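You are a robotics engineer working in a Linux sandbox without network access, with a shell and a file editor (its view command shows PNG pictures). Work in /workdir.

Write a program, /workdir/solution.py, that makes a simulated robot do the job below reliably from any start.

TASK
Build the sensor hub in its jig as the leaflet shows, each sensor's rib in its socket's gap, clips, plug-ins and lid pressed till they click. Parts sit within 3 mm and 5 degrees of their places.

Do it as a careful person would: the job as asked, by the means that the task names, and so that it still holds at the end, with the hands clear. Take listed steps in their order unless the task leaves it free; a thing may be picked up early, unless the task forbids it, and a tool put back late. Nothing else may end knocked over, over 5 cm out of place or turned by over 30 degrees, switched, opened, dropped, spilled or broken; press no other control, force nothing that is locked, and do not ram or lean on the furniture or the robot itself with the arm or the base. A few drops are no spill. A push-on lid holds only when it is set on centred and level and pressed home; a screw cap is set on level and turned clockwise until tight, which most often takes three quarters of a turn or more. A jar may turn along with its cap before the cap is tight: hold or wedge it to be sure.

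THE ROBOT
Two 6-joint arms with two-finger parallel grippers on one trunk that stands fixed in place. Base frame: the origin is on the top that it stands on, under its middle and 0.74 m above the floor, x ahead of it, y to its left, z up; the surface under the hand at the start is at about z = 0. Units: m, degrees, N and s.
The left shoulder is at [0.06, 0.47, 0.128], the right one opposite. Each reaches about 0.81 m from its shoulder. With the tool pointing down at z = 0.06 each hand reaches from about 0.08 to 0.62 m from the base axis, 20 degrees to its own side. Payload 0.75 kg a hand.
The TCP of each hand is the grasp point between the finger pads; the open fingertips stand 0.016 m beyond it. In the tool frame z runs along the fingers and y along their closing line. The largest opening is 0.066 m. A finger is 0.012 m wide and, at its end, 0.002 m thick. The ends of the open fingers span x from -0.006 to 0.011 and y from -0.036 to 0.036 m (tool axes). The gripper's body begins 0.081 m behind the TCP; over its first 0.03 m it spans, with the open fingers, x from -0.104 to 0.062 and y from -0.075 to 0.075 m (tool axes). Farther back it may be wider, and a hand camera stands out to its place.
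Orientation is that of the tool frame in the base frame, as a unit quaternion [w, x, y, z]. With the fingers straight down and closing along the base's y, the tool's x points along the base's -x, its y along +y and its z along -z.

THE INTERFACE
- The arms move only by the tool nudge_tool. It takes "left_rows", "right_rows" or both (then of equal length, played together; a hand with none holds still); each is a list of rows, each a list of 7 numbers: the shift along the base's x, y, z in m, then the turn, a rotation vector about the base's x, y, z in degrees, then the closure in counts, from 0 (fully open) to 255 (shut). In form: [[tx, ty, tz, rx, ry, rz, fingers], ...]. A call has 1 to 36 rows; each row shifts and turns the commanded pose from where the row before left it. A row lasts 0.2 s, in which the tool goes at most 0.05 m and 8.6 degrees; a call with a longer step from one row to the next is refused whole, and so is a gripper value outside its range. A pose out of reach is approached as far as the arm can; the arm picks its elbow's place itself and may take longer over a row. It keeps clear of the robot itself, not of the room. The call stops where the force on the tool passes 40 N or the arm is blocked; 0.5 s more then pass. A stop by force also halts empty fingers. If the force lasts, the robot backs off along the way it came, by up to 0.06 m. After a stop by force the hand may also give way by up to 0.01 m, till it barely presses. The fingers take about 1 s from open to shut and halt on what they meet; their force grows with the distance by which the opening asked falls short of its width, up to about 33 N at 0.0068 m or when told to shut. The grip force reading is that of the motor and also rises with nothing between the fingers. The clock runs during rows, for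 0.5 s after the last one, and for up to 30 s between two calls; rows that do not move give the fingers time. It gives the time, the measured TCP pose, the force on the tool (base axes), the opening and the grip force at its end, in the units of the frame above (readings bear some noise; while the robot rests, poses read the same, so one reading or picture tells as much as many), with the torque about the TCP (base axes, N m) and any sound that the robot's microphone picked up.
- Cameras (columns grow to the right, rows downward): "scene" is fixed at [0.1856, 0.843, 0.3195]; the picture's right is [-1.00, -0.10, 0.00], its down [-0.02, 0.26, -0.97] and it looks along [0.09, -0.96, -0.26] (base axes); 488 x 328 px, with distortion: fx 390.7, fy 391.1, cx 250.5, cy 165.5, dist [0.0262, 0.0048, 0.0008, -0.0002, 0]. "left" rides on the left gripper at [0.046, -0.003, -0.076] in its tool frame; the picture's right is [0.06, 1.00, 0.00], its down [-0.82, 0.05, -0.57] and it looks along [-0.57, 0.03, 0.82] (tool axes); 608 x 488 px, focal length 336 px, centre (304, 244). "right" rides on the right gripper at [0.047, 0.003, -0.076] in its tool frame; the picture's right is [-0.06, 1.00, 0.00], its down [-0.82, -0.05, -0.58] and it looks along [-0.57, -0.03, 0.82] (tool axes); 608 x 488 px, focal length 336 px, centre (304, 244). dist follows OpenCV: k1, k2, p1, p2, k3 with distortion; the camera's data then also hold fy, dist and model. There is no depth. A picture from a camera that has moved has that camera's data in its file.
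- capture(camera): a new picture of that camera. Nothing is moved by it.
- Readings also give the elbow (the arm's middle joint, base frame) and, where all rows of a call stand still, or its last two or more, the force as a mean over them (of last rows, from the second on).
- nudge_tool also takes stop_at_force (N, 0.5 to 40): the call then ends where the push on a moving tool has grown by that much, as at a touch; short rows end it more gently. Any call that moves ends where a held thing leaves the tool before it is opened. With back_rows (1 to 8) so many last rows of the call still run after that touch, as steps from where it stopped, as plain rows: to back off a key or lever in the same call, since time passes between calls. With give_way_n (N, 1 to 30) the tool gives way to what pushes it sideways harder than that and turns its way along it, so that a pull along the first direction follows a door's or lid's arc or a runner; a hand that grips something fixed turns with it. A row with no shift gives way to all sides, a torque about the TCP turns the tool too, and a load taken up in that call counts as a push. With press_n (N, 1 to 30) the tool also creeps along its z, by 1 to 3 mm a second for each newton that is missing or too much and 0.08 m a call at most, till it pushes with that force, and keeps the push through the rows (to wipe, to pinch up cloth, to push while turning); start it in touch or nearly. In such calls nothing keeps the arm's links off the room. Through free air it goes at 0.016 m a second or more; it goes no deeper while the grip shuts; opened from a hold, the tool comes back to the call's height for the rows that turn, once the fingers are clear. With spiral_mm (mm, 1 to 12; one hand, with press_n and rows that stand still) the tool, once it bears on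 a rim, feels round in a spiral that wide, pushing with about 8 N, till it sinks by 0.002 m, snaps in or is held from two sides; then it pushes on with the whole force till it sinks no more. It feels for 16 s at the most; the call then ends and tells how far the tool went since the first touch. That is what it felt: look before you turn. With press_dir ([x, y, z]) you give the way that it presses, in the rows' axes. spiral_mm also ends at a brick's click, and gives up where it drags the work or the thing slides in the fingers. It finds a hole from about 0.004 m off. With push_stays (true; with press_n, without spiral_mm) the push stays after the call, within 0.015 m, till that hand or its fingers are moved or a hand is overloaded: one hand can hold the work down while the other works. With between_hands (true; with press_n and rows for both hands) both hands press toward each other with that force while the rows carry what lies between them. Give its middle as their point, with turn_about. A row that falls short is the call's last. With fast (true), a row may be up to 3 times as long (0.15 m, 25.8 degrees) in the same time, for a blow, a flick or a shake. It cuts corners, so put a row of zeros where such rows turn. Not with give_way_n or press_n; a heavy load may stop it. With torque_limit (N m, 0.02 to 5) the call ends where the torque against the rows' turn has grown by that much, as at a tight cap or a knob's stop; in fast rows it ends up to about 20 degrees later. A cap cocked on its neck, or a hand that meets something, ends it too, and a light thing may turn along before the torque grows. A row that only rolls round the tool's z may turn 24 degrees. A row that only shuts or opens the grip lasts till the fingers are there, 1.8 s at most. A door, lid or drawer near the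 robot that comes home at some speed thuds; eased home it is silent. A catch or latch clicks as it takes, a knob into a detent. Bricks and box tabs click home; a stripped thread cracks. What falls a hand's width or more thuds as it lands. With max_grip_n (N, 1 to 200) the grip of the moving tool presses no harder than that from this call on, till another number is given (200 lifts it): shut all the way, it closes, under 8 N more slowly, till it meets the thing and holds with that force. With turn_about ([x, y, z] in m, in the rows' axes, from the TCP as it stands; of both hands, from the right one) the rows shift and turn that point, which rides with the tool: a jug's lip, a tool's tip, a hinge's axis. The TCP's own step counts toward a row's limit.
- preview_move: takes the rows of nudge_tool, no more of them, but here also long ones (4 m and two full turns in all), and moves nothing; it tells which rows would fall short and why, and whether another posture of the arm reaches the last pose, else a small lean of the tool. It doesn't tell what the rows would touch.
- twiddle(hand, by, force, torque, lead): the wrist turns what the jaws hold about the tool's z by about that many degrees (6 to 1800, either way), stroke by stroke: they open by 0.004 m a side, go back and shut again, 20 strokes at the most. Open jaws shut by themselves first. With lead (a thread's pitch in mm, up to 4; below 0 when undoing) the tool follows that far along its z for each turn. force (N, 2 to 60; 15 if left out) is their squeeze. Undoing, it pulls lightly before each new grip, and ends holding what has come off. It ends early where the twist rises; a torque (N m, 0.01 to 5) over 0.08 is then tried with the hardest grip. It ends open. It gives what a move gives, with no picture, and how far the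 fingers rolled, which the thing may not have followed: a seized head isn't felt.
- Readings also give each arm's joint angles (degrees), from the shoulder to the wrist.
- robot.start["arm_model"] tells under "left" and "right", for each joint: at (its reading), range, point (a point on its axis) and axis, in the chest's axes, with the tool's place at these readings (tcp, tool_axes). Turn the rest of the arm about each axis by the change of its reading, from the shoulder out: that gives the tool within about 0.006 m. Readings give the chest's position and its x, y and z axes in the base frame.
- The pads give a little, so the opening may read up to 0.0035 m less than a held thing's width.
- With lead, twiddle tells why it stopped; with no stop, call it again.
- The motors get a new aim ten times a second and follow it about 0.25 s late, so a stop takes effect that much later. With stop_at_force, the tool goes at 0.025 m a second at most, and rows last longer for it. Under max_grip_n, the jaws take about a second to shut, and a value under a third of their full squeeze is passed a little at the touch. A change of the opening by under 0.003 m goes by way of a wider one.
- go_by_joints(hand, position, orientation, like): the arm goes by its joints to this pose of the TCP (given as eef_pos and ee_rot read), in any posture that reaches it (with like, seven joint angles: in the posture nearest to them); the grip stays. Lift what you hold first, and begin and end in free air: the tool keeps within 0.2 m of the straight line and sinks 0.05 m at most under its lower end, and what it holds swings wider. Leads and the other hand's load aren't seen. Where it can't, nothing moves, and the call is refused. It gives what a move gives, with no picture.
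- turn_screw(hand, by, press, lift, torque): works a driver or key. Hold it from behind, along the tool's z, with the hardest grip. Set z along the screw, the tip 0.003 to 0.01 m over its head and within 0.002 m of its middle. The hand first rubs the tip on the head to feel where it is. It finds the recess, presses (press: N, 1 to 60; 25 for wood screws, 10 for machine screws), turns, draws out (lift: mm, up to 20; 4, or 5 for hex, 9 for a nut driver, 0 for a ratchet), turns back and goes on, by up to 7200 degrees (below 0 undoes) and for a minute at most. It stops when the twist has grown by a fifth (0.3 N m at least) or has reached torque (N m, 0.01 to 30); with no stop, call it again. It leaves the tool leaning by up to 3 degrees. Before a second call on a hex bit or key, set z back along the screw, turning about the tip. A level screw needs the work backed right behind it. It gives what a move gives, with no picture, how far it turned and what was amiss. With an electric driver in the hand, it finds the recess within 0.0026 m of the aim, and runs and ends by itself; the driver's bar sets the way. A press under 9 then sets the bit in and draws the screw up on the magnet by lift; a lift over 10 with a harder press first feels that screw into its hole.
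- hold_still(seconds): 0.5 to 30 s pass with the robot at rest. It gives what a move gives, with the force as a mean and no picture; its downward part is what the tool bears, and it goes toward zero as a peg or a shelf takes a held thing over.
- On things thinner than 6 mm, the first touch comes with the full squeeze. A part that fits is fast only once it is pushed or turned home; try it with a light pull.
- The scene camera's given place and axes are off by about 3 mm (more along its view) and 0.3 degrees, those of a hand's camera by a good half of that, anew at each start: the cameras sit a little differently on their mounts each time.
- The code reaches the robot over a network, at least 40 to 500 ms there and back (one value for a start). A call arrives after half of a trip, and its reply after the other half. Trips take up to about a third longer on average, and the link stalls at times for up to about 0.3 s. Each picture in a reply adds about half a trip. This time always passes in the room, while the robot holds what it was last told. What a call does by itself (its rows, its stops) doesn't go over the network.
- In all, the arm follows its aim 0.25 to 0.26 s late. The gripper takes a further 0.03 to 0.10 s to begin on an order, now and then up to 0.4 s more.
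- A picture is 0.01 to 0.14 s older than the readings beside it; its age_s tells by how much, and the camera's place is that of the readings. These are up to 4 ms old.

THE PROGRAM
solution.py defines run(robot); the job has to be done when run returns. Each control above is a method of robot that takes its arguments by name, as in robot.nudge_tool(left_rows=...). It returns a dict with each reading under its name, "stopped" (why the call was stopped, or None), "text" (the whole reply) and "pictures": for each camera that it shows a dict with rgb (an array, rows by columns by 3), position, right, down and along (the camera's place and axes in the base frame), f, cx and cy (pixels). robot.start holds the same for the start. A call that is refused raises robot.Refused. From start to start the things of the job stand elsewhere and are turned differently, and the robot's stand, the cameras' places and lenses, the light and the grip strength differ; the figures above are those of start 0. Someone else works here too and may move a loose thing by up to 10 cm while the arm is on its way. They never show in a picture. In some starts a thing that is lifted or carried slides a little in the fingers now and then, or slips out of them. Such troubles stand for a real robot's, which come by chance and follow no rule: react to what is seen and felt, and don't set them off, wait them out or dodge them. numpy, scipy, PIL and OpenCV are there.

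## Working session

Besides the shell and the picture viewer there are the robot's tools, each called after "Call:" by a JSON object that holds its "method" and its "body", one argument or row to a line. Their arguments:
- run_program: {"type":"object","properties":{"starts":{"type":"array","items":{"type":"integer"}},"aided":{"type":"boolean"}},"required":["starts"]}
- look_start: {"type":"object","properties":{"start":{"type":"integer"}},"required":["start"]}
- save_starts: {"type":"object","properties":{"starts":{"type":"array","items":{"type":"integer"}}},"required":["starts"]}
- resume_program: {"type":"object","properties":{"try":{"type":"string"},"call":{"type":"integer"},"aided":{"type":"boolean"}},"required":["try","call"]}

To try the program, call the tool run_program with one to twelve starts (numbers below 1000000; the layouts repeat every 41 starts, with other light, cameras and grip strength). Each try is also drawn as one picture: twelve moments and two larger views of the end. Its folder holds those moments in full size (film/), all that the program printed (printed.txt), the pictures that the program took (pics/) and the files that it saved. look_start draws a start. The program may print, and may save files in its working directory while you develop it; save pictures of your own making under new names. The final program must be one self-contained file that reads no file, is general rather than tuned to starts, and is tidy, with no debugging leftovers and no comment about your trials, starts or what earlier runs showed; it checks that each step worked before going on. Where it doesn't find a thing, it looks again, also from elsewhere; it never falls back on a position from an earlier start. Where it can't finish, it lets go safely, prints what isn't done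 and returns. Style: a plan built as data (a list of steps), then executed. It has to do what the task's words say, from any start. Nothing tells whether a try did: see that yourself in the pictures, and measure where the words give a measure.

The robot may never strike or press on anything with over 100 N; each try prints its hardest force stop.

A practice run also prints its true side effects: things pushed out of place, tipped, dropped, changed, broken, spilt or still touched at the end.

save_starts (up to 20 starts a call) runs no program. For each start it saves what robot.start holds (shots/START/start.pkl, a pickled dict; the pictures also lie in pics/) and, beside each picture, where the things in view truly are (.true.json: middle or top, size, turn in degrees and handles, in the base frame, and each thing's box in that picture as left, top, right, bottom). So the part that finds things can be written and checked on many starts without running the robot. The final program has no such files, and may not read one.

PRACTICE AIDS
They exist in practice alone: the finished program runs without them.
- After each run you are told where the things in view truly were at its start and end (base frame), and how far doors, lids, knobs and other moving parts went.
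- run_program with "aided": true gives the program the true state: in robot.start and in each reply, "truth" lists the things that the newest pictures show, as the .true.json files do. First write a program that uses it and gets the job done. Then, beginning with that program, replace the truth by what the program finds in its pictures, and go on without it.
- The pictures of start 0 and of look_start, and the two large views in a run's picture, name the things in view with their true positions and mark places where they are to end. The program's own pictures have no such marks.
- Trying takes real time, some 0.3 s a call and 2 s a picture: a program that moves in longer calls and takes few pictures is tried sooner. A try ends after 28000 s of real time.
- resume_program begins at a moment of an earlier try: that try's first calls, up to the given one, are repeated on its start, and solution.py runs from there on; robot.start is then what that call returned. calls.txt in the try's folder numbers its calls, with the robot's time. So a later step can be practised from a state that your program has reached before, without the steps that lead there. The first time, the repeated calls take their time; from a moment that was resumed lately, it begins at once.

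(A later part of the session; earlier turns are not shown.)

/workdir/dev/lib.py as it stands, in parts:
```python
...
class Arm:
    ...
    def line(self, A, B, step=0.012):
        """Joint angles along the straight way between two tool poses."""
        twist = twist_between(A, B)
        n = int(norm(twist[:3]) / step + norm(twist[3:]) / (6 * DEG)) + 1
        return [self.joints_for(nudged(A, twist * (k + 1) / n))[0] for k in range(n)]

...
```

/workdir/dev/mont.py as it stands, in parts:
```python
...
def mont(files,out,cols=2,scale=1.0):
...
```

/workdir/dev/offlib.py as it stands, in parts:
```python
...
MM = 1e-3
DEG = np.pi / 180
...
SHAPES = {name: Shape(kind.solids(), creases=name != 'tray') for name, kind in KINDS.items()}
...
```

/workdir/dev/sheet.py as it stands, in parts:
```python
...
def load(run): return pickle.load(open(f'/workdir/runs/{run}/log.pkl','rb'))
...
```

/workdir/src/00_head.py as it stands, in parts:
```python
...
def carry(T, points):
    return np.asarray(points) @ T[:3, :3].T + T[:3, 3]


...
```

```bash
cd /workdir && cat dev/t1.py dev/tools.py dev/build.py dev/devlog.py dev/ed.py dev/layouts.py; cat runs/008_start9/solution.py
```

```text
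from tools import *
from layouts import layout
devlog.QUIET=True; ims=[]
for s in map(int,sys.argv[1:]):
    arms,views,things=bigrun(s); t=time.time()
    ok=lambda p:p[2]<.006 and -.07<p[0]<.7 and abs(p[1])<.56 and all(x.distance(p)>.004 for x in things if x.name!='tray')
    F=find_small(views,things,ok)
    print(s,round(time.time()-t),' | '.join(n+' '+' '.join(f'{sc*100:.0f}'+('' if x.pose[2,2]>.99 else f'@{tilt_of(x.pose)/DEG:.0f}') for x,sc in sorted(F,key=lambda f:-f[1]) if x.name==n) for n in SMALL))
    pickle.dump([(x.name,x.pose,sc) for x,sc in F],open(f'../v/small{s}.pkl','wb'))
import os; os.environ['OPENBLAS_NUM_THREADS']='1'
import sys,pickle,json,time,glob,copy; sys.path.insert(0,'/workdir/dev')
import build; build.build('/workdir/dev/offlib.py')
from offlib import *
import offlib as lib, devlog
from mont import mont
from sheet import zoom
def stream(f):
    out=[]
    if not os.path.exists(f): return out
    with open(f,'rb') as h:
        while True:
            try: out.append(pickle.load(h))
            except (EOFError,pickle.UnpicklingError): return out
def folder(run): return run if '/' in run else sorted(glob.glob(f'/workdir/runs/*{run}'))[-1]
def loadrun(run,frozen=True,ids=None):
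    """arms, views; frozen: each view keeps the calibration of its time"""
    d=folder(run); R=type('R',(),dict(start=pickle.load(open(d+'/start.pkl','rb'))))
    arms={s:Arm(R,s) for s in ('left','right')}; views={}
    for e in stream(d+'/views.pkl'):
        if ids is not None and e['id'] not in ids: continue
        a=arms[e['side']]
        if frozen: a=copy.copy(a); a.set_error(e['error']); a.mount=e['mount']
        v=View(e['picture'],a,e['q'],e['opening']); v.id=e['id']; views[v.id]=v
    return arms,views
def overlay(view,items,scale=2,crop=None,gamma=.7,text='',mask=False,size=None,pad=.65,dots=5):
    items=[(SHAPES[s] if isinstance(s,str) else s,T) for s,T in items]
    if crop=='auto':
        px=view.project(carry(items[0][1],items[0][0].corners)); c=(px.min(0)+px.max(0))/2; r=min(330,max(20,(px.max(0)-px.min(0)).max()*pad))
        if r==330: c=np.array([304,244])
        crop=(c[0]-r,c[1]-r,c[0]+r,c[1]+r)
    if crop is None: crop=(0,0,608,488)
    if size: scale=size/(crop[2]-crop[0])
    A=np.array([[scale,0,-crop[0]*scale],[0,scale,-crop[1]*scale]],float)
    a=(255*(view.rgb[...,::-1]/255.)**gamma).astype(np.uint8)
    if mask: a[view.clear==0,2]=120
    a=cv2.warpAffine(a,A,(int(round((crop[2]-crop[0])*scale)),int(round((crop[3]-crop[1])*scale))),flags=cv2.INTER_CUBIC)
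    for (shape,T),col in zip(items,itertools.cycle([(0,0,255),(0,255,255),(255,0,255),(255,255,0)])):
        o=shape.outline(carry(inverse(T),view.eye),dots/scale/view.f,1.3/view.f)
        for u in view.project(carry(T,o.points))@A[:,:2].T+A[:,2]:
            if abs(u).max()<5000: cv2.circle(a,(int(u[0]*16),int(u[1]*16)),10,col,-1,cv2.LINE_AA,4)
    cv2.putText(a,text,(3,12),0,0.42,(0,0,0),3); cv2.putText(a,text,(3,12),0,0.42,(0,255,255)); return a
def tw(t): return np.r_[t[:3]/MM,t[3:]/DEG]
def show(T): return np.r_[T[:3,3]/MM,heading(T[:3,0])/DEG,tilt_of(T)/DEG].round(1)
def bundle(make,P,free,views,poses,doubt,rounds=3,reach=2.5,pitch=3,sig=1.0,**k):
    P=dict(P); P0=dict(P); priors=list(poses); poses=list(poses)
    for it in range(rounds):
        sh=Shape(make(P)); d=[]
        for n in free:
            Q=dict(P); Q[n]+=0.01; d.append((Shape(make(Q)).ends-sh.ends)/0.01)
        nf=len(free); H=np.eye(nf)/sig**2; g=np.array([P0[n]-P[n] for n in free])/sig**2; sc=[]
        for i,v in enumerate(views):
            f=fit([v],sh,poses[i],doubt,(reach,),pitch,prior=priors[i],**k); poses[i]=T=f.pose; sc.append(f.score)
            e=Edges(v,sh,T,pitch,**k)
            if len(e)<6: continue
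            e.match(T,reach); m,J=e.misses(T); w=e.weight/(1+(m/(.5*reach))**2)**2
            o=e.outline; Jp=np.array([(((D[o.edge,0]*(1-o.along[:,None])+D[o.edge,1]*o.along[:,None])@T[:3,:3].T)*J[:,:3]).sum(1) for D in d]).T
            S=np.diag(doubt**-2.); A=np.linalg.inv((J.T*w)@J+S); B=(Jp.T*w)@J
            H+=(Jp.T*w)@Jp-B@A@B.T; g+=Jp.T@(w*m)-B@A@(J.T@(w*m)+S@twist_between(T,priors[i]))
        for n,x in zip(free,np.linalg.solve(H,g)): P[n]+=x
    sd=np.sqrt(np.diag(np.linalg.inv(H)))
    print('scores',np.array(sc)); print(', '.join(f'{n}={P[n]:.2f}'+(f'(±{s:.1f})' if s>.15 else '') for n,s in zip(free,sd)))
    return P,poses
def calrun(s):
    A,V=loadrun(f'008_start{s}',False); C,J=pickle.load(open(f'/workdir/v/cal{s}.pkl','rb'))
    for k,a in A.items(): a.set_error(C[k][0]); a.mount=C[k][1]
    for v in V.values(): v.refresh()
    return list(A.values()),list(V.values()),Thing('jig',J)
def bigrun(s):
    arms,views,jig=calrun(s)
    for a in arms: a.cast=colour_cast([v for v in views if v.arm is a])
    f=f'/workdir/v/big{s}.pkl'
    if not os.path.exists(f):
        things=[jig,Thing('mast',np.eye(4))]+[Thing('foot',frame(a.shoulder*(1,1,0))) for a in arms]
        for n,z in (('lid',.05),('board',.003),('tray',.007)): things+=find_large(views,n,z,KINDS[n].count,things)
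        things+=find_large(views,'leaflet',0,1,things,lambda p:carry(inverse(jig.pose),p)[...,1]>0)
        recalibrate(arms,views,things,(4,2,2))
        pickle.dump(([a.error for a in arms],[(t.name,t.pose) for t in things]),open(f,'wb'))
        print(s,*[f'{x.name}{show(x.pose)}' for x in things[6:]])
    E,T=pickle.load(open(f,'rb'))
    for a,e in zip(arms,E): a.set_error(e)
    for v in views: v.refresh()
    return arms,views,[Thing(*t) for t in T]
import glob,sys
def build(out='/workdir/dev/lib.py'):
    s='\n\n'.join(open(f).read() for f in sorted(glob.glob('/workdir/src/*.py')))
    open(out,'w').write(s); return s
if __name__=='__main__': build()
import os,time,pickle,numpy as np
np.set_printoptions(suppress=True,precision=2,linewidth=200)
LIVE='_start' in os.getcwd()
START=int(os.getcwd().split('_start')[-1].split('_')[0].split('/')[0]) if LIVE else 0
LOG=open('log.txt','a') if LIVE else None
QUIET=False; N=[0]; CALLS=[0]; T0=time.time()
def fmt(x): return f'{x:.3g}' if isinstance(x,(float,np.floating)) else str(x)
def trace(*a):
    if LIVE or not QUIET: print(*map(fmt,a),file=LOG,flush=True)
def trace_move(arm,rows,options):
    CALLS[0]+=1; r=arm.reply; extra=[l for l in r['text'].split('\n') if not l.startswith(('time_s','left_','right_','chest','left joints','right joints'))]
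    trace(f'    c{CALLS[0]} t{r["time_s"]} r{time.time()-T0:.0f}',arm.side[0],len(rows),(arm.pose[:3,3]*1e3).round(1),'F',arm.force,'o',round(arm.opening*1e3,1),r[arm.side+'_gripper_force'],options or '',*extra)
def trace_view(view,picture,miss):
    CALLS[0]+=1; a=view.arm; view.id=N[0]; N[0]+=1
    with open('views.pkl','ab') as f: pickle.dump(dict(id=view.id,side=a.side,picture=picture,q=view.q,opening=view.opening,error=a.error,mount=a.mount,call=CALLS[0]),f)
    trace(f'    c{CALLS[0]} view',view.id,(miss[:3]*1e3).round(1) if abs(miss[:3]).max()>3e-4 else '')
def trace_fit(views,name,pose,score,tag=''):
    if LIVE:
        with open('fits.pkl','ab') as f: pickle.dump(dict(ids=[getattr(v,'id',-1) for v in views],name=name,pose=pose,score=score,tag=tag),f)
import glob
def path(p): return glob.glob(f'/workdir/src/*{p}*.py')[0]
def sub(p,*pairs):
    p=path(p); s=open(p).read()
    for a,b in pairs:
        assert s.count(a)==1,(p,s.count(a),a); s=s.replace(a,b)
    open(p,'w').write(s)
def cut(p,a,b,new):
    """replace from a up to (not including) b"""
    p=path(p); s=open(p).read(); assert s.count(a)==1,(p,s.count(a),a); i=s.index(a); j=s.index(b,i+len(a)) if b else len(s)
    open(p,'w').write(s[:i]+new+s[j:])
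def add(p,new): open(path(p),'a').write(new)
import json,glob,numpy as np,cv2
from mont import mont
def layout(s):
    out=[]
    for k in (s,s+41,s+82):
        for c in ('left','right','scene'):
            try: T=json.load(open(f'/workdir/shots/{k}/pics/000_{c}.true.json'))['things']
            except Exception: continue
            for t in T:
                if not any(o['name']==t['name'] and np.linalg.norm(np.subtract(o['centre'],t['centre']))<.003 for o in out): out.append(t)
    return out
if __name__=='__main__':
    ims=[]; names={}
    col={'hub board':(0,100,0),'white spacer':(255,255,255),'yellow board clip':(0,220,255),'flex sensor':(255,0,255),'blue relay':(255,0,0),'green terminal block':(0,255,0)}
    for s in range(41):
        a=np.full((170,240,3),150,np.uint8); f=lambda p:(int(120-p[1]*200),int(150-p[0]*200))
        for y in (.47,-.47): cv2.circle(a,f((.06,y)),118,(120,120,120)); cv2.circle(a,f((.06,y)),10,(0,0,0))
        cv2.circle(a,f((0,0)),9,(0,0,0))
        for t in layout(s):
            names[t['name']]=names.get(t['name'],0)+1
            c,sz,y=t['centre'],t['size'],np.radians(t['yaw']); R=np.array([[np.cos(y),-np.sin(y)],[np.sin(y),np.cos(y)]])
            P=np.array([f(np.array(c[:2])+R@(np.array(k)*sz[:2]/2)) for k in ((1,1),(1,-1),(-1,-1),(-1,1))])
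            cv2.polylines(a,[P],True,col.get(t['name'],(0,0,255)))
        cv2.putText(a,str(s),(2,12),0,.4,0); cv2.rectangle(a,(0,0),(239,169),0); ims.append(a)
    mont(ims,'/workdir/v/a.png',7); print(names)
import sys; sys.path.insert(0,'/workdir/dev')
from lib import *
import pickle
PARK=(0,.25,.22,0,-10)
SURVEY=[(0,.25,.22,0,-10),(5,.40,.22,0,-10),(15,.40,.22,90,-5),(32,.44,.22,0,-5),(35,.46,.22,120,0),(52,.47,.21,0,0),(72,.46,.21,0,-5),(72,.44,.21,-80,-5),(75,.38,.21,60,-10),(60,.30,.22,0,-15),(45,.3,.22,-100,-10),(55,.24,.22,110,-10),(100,.2,.22,0,-10),(50,.17,.22,0,-10)]
def run(robot):
    pickle.dump(robot.start,open('start.pkl','wb'))
    arms=[Arm(robot,s) for s in ('left','right')]
    def swing(arm,T):
        q,ok=arm.joints_for(T); A=arm.pose; B=arm.pose_at(q); d=q-arm.q
        n=int(max(norm(B[:3,3]-A[:3,3])/.03,norm(d)/(8*DEG)))+2; path=[]
        for t in np.sin(np.arange(1,n+1)/n*1.2)/np.sin(1.2):
            P=arm.pose_at(arm.q+t*d); P[2,3]=A[2,3]+t*(B[2,3]-A[2,3]); path.append(arm.joints_for(P)[0])
        arm.follow(path); trace('swing',ok,arm.miss(B)/MM,(q-arm.q)/DEG)
    for arm in arms: swing(arm,outlook(arm,*PARK))
    for arm in arms:
        views=[]
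        for s in SURVEY: swing(arm,outlook(arm,*s)); views.append(arm.look())
        arm.find_fingers(views)
        for s in [(66,.46,.12,0,10),(62,.5,.12,100,0),(72,.5,.12,-100,0)]:
            swing(arm,outlook(arm,*s)); arm.go(shifted(outlook(arm,*s),-.02*UP),.3*MM); arm.look()
        swing(arm,outlook(arm,*PARK))
```

View /workdir/start0/pics/000_scene.png

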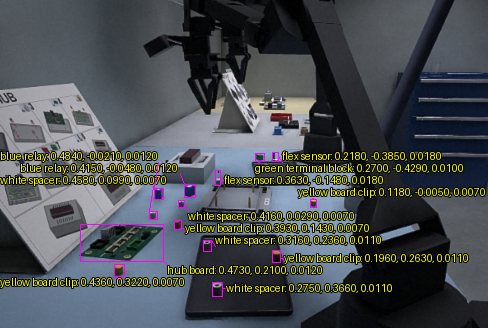

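```bash
cd /workdir && ls runs; ls runs/008_start41 runs/008_start41/pics | head -70; ls v | head -80; cat dev/mont.py dev/sheet.py
```

```text
002_start0
005_start0
006_start1
006_start2
007_start1
007_start14
007_start2
007_start3
007_start43
008_start19
008_start27
008_start29
008_start35
008_start38
008_start41
008_start5
008_start9
009_start50
009_start9
runs/008_start41:
calls.txt
film
film.png
log.txt
pics
printed.txt
solution.py
start.pkl
views.pkl

runs/008_start41/pics:
000_left.json
000_left.png
000_right.json
000_right.png
000_scene.json
000_scene.png
005_left.json
005_left.png
007_left.json
007_left.png
010_left.json
010_left.png
012_left.json
012_left.png
015_left.json
015_left.png
017_left.json
017_left.png
020_left.json
020_left.png
022_left.json
022_left.png
025_left.json
025_left.png
027_left.json
027_left.png
030_left.json
030_left.png
034_left.json
034_left.png
037_left.json
037_left.png
039_left.json
039_left.png
046_left.json
046_left.png
053_left.json
053_left.png
062_left.json
062_left.png
066_right.json
066_right.png
068_right.json
068_right.png
071_right.json
071_right.png
073_right.json
073_right.png
076_right.json
076_right.png
078_right.json
078_right.png
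081_right.json
081_right.png
083_right.json
083_right.png
086_right.json
086_right.png
a.png
b.png
big19.pkl
big27.pkl
big29.pkl
big35.pkl
big38.pkl
big41.pkl
big5.pkl
big9.pkl
c.png
cal19.pkl
cal27.pkl
cal29.pkl
cal35.pkl
cal38.pkl
cal41.pkl
cal5.pkl
cal9.pkl
small19.pkl
small27.pkl
small29.pkl
small35.pkl
small38.pkl
small41.pkl
small5.pkl
small9.pkl
import sys, cv2, numpy as np
def mont(files,out,cols=2,scale=1.0):
    ims=[cv2.imread(f) if isinstance(f,str) else f for f in files]
    ims=[cv2.resize(i,None,fx=scale,fy=scale,interpolation=cv2.INTER_CUBIC if scale>1 else cv2.INTER_AREA) for i in ims]
    h=max(i.shape[0] for i in ims); w=max(i.shape[1] for i in ims)
    rows=(len(ims)+cols-1)//cols
    M=np.zeros((rows*h,cols*w,3),np.uint8)
    for k,i in enumerate(ims):
        M[k//cols*h:k//cols*h+i.shape[0],k%cols*w:k%cols*w+i.shape[1]]=i
    cv2.imwrite(out,M)
if __name__=='__main__':
    mont(sys.argv[4:],sys.argv[1],int(sys.argv[2]),float(sys.argv[3]))
import sys,pickle,cv2,numpy as np
sys.path.insert(0,'/workdir/dev')
from mont import mont
def load(run): return pickle.load(open(f'/workdir/runs/{run}/log.pkl','rb'))
def sheet(L,tags,crop,cols,scale,out='/workdir/v/a.png',gamma=0.8):
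    ims=[]
    for i,e in enumerate(L):
        if e['tag'] in tags or i in tags:
            a=e['pic']['rgb'][crop[1]:crop[3],crop[0]:crop[2],::-1][::-1,::-1]
            a=(255*(a/255.)**gamma).astype(np.uint8).copy(); cv2.putText(a,str(i),(2,10),0,0.35,(0,255,255)); ims.append(a)
    mont(ims,out,cols,scale)
def zoom(rgb,crop,scale,out='/workdir/v/a.png',gamma=0.7,tick=20):
    a=rgb[crop[1]:crop[3],crop[0]:crop[2],::-1]
    a=(255*(a/255.)**gamma).astype(np.uint8)
    a=cv2.resize(a,None,fx=scale,fy=scale,interpolation=cv2.INTER_CUBIC)
    for x in range(-(-crop[0]//tick)*tick,crop[2],tick):
        u=int((x-crop[0]+.5)*scale); cv2.line(a,(u,0),(u,6),(0,255,255)); cv2.putText(a,str(x),(u-10,18),0,0.35,(0,255,255))
    for y in range(-(-crop[1]//tick)*tick,crop[3],tick):
        u=int((y-crop[1]+.5)*scale); cv2.line(a,(0,u),(6,u),(0,255,255)); cv2.putText(a,str(y),(8,u+4),0,0.35,(0,255,255))
    if out: cv2.imwrite(out,a)
    return a
```

```bash
cd /workdir && python3 dev/mont.py v/a.png 3 0.8 runs/008_start41/pics/{012_left,017_left,020_left,046_left,073_right,078_right}.png; sleep 60; cat /tmp/o1
```

```text
(no output)
```

View /workdir/v/a.png

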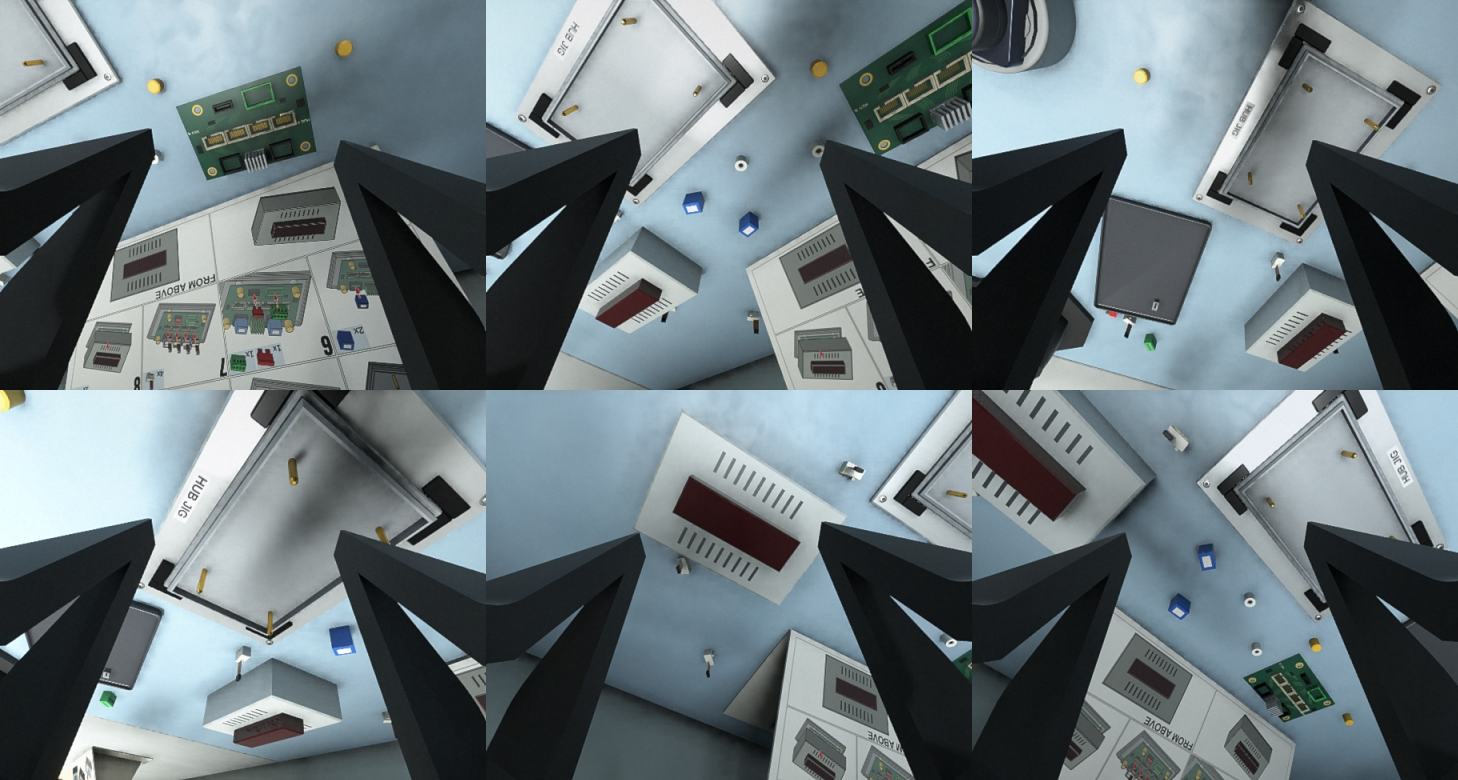

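```bash
cd /workdir && cat /tmp/o1; cat runs/009_start9/solution.py; cat dev/t2.py
```

```text
41 42 spacer 93 92 71 68 | clip 88 88 84 81 | relay 89 85 | fuse 77@79 | block 80 | sensor 83 83 80 79
5 43 spacer 92 90 88 70 | clip 94 91 90 90 | relay 92 69 | fuse 87@92 | block 84 | sensor 83 77 76 69
9 36 spacer 91 83 78@92 66 | clip 85 80 80 79 | relay 92 85 | fuse 92@89 | block 82 | sensor 85 83 77 74
19 38 spacer 91 84 66 66 | clip 85 84 83 81 | relay 89 82 | fuse 90@88 | block 80 | sensor 81 79 77 67
27 38 spacer 86@88 77 74 74 | clip 86 85 82 81 | relay 91 89 | fuse 90@93 | block 80 | sensor 83 82 78 72
29 42 spacer 89 84 79 79 | clip 96 89 89 85 | relay 88 88@91 | fuse 86@90 | block 82 | sensor 82 78 73 73
35 40 spacer 92 90 89 80 | clip 90 86 84 81 | relay 91 86 | fuse 85@87 | block 77 | sensor 85@92 83 83 77
38 39 spacer 88 86 81 77 | clip 85 83 82 82 | relay 94 93 | fuse 77 | block 78 | sensor 85 82 81 79
import sys; sys.path.insert(0,'/workdir/dev')
from lib import *
import pickle, devlog
def swing(arm,T):
    q,ok=arm.joints_for(T); A=arm.pose; B=arm.pose_at(q); d=q-arm.q
    n=int(max(norm(B[:3,3]-A[:3,3])/.03,norm(d)/(8*DEG)))+2; path=[]
    for t in np.arange(1,n+1)/n:
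        P=arm.pose_at(arm.q+t*d); P[2,3]=A[2,3]+t*(B[2,3]-A[2,3]); path.append(arm.joints_for(P)[0])
    arm.follow(path)
def run(robot):
    pickle.dump(robot.start,open('start.pkl','wb')); rng=np.random.default_rng(devlog.START); D=[]
    arm=Arm(robot,'left' if devlog.START%2 else 'right')
    for r in (.52,.42):
        swing(arm,outlook(arm,0,r,.07,30,0)); qs=[arm.q]
        for k in range(4): arm.send([arm.aim]); qs.append(arm.q)
        trace('after swing',(np.array(qs)-qs[-1])/DEG)
        q0=arm.aim
        for k in range(70):
            a=q0+.7*(arm.aim-q0)+rng.normal(size=6)*np.array([.25,.8,.6,.3,.3,.8])*DEG*rng.choice([.3,1,1.5])
            arm.send([a]); q1=arm.q; f=arm.force; arm.send([a]); D.append((r,a,q1,arm.q,f))
    pickle.dump(D,open('steps.pkl','wb'))
from tools import *
ims=[]
for s in (41,5,9,19,27,29,35,38):
    arms,views,things=bigrun(s)
    for n,T,sc in pickle.load(open(f'../v/small{s}.pkl','rb')):
        if sc<.74 or n=='fuse':
            x=Thing(n,T); v=(views_of(views,x.middle*(1,1,0),things,1) or best_views(views,x.shape,T,1))[0]; ims.append(overlay(v,[(n,T)],crop='auto',size=150,pad=1,text=f'{s} {n} {sc:.2f}'))
mont(ims,f'../v/a.png',12)
```

```bash
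cd /workdir/dev && cat plot.py && cat > t.py <<'E'
from tools import *
ims=[]
for s in (9,50):
    D=pickle.load(open(f'../runs/009_start{s}/steps.pkl','rb'))[:70]
    a=np.array([d[1] for d in D])/DEG; q=np.array([d[3] for d in D])/DEG
    for j in range(6):
        im=np.full((240,240,3),255,np.uint8); x=a[:,j]-a[:,j].mean(); y=q[:,j]-q[:,j].mean(); k=110/abs(x).max()
        P=np.c_[120+k*x,120-k*y].astype(int); cv2.line(im,(0,240),(240,0),(200,200,200)); cv2.polylines(im,[P],False,(255,150,150),1,cv2.LINE_AA)
        for p in P: cv2.circle(im,tuple(map(int,p)),2,(0,0,200),-1)
        cv2.putText(im,f'j{j} +-{120/k:.2f}',(3,12),0,.4,0); ims.append(im)
mont(ims,'../v/a.png',6)
for s in (41,5,9,19,27,29,35,38):
    print(s,[ (n[:2],round(float(carry(T,SHAPES[n].corners)[:,2].min()/MM),1)) for n,T,sc in pickle.load(open(f'../v/small{s}.pkl','rb'))])
E
python3 t.py
```

```text
import cv2,numpy as np
def plot(series,title='',size=(310,220)):
    a=np.full((size[1],size[0],3),255,np.uint8)
    X=np.concatenate([s[0] for s in series]);Y=np.concatenate([s[1] for s in series]); x0,x1,y0,y1=X.min(),X.max(),Y.min(),Y.max()
    f=lambda x,y:(int(20+(x-x0)/(x1-x0+1e-9)*(size[0]-30)),int(size[1]-20-(y-y0)/(y1-y0+1e-9)*(size[1]-40)))
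    cv2.line(a,f(0,y0),f(0,y1),(200,200,200)); cv2.line(a,f(x0,0),f(x1,0),(200,200,200))
    for s,c in zip(series,[(0,0,255),(255,0,0),(0,160,0),(0,0,0),(200,0,200),(0,160,160)]):
        for x,y in zip(*s): cv2.circle(a,f(x,y),2,c,-1)
    cv2.putText(a,f'{title} y[{y0:.2f},{y1:.2f}]',(3,12),0,.4,0); cv2.putText(a,f'x[{x0:.2f},{x1:.2f}]',(3,size[1]-4),0,.4,0); cv2.rectangle(a,(0,0),(size[0]-1,size[1]-1),0)
    return a
41 [('cl', 4.1), ('cl', -1.0), ('cl', -1.2), ('cl', -0.7), ('bl', 1.0), ('fu', 0.1), ('sp', 3.8), ('re', -0.3), ('re', -0.0), ('sp', 3.6), ('se', -0.4), ('se', 0.9), ('sp', -0.3), ('se', -0.1), ('sp', -0.3), ('se', 0.1)]
5 [('cl', 3.4), ('cl', -0.4), ('cl', -0.8), ('cl', 3.5), ('re', 4.1), ('fu', -1.0), ('re', 0.3), ('sp', 4.2), ('bl', 0.2), ('se', 3.7), ('sp', -0.1), ('sp', 0.1), ('sp', -0.0), ('se', -0.0), ('se', -0.2), ('se', 0.2)]
9 [('cl', -0.8), ('cl', -0.0), ('cl', -1.0), ('cl', -0.5), ('fu', -0.4), ('bl', 3.8), ('sp', 4.4), ('se', 3.4), ('re', 3.7), ('re', 0.2), ('se', -0.5), ('sp', -0.3), ('sp', -0.6), ('sp', -0.4), ('se', -0.8), ('se', -0.5)]
19 [('cl', -0.8), ('cl', -1.0), ('cl', -0.3), ('cl', -1.2), ('sp', 3.5), ('fu', 0.1), ('sp', 3.8), ('re', 0.1), ('bl', 0.3), ('re', -0.1), ('se', 3.4), ('sp', 0.1), ('se', -0.2), ('se', -0.5), ('se', -0.1), ('sp', -0.2)]
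27 [('cl', -0.9), ('cl', -1.6), ('cl', -0.8), ('cl', -1.1), ('fu', -2.0), ('re', -0.4), ('se', 3.4), ('sp', 3.1), ('sp', 3.3), ('re', -0.4), ('bl', 0.0), ('sp', -0.7), ('sp', 0.2), ('se', -0.4), ('se', -0.2), ('se', -0.1)]
29 [('cl', -1.1), ('cl', 2.5), ('cl', -0.7), ('cl', -1.1), ('re', -0.4), ('fu', -1.0), ('sp', 3.4), ('se', 3.6), ('re', -1.5), ('se', 3.6), ('bl', -0.1), ('se', -0.3), ('sp', 3.6), ('se', -0.8), ('sp', -0.4), ('sp', -0.5)]
35 [('cl', -0.6), ('cl', -0.7), ('cl', -1.0), ('cl', -1.0), ('fu', -0.1), ('re', -0.4), ('re', 0.0), ('sp', 4.2), ('se', -0.3), ('sp', -0.3), ('se', 3.6), ('se', -0.2), ('se', -0.5), ('sp', -0.1), ('sp', -0.0), ('bl', -0.4)]
38 [('cl', -0.7), ('cl', -1.2), ('cl', -1.5), ('cl', -1.6), ('re', 4.0), ('re', -0.5), ('fu', 3.8), ('sp', 0.0), ('sp', -0.3), ('sp', -0.1), ('sp', -0.5), ('bl', 0.1), ('se', -0.3), ('se', -0.6), ('se', -0.0), ('se', -0.5)]
```

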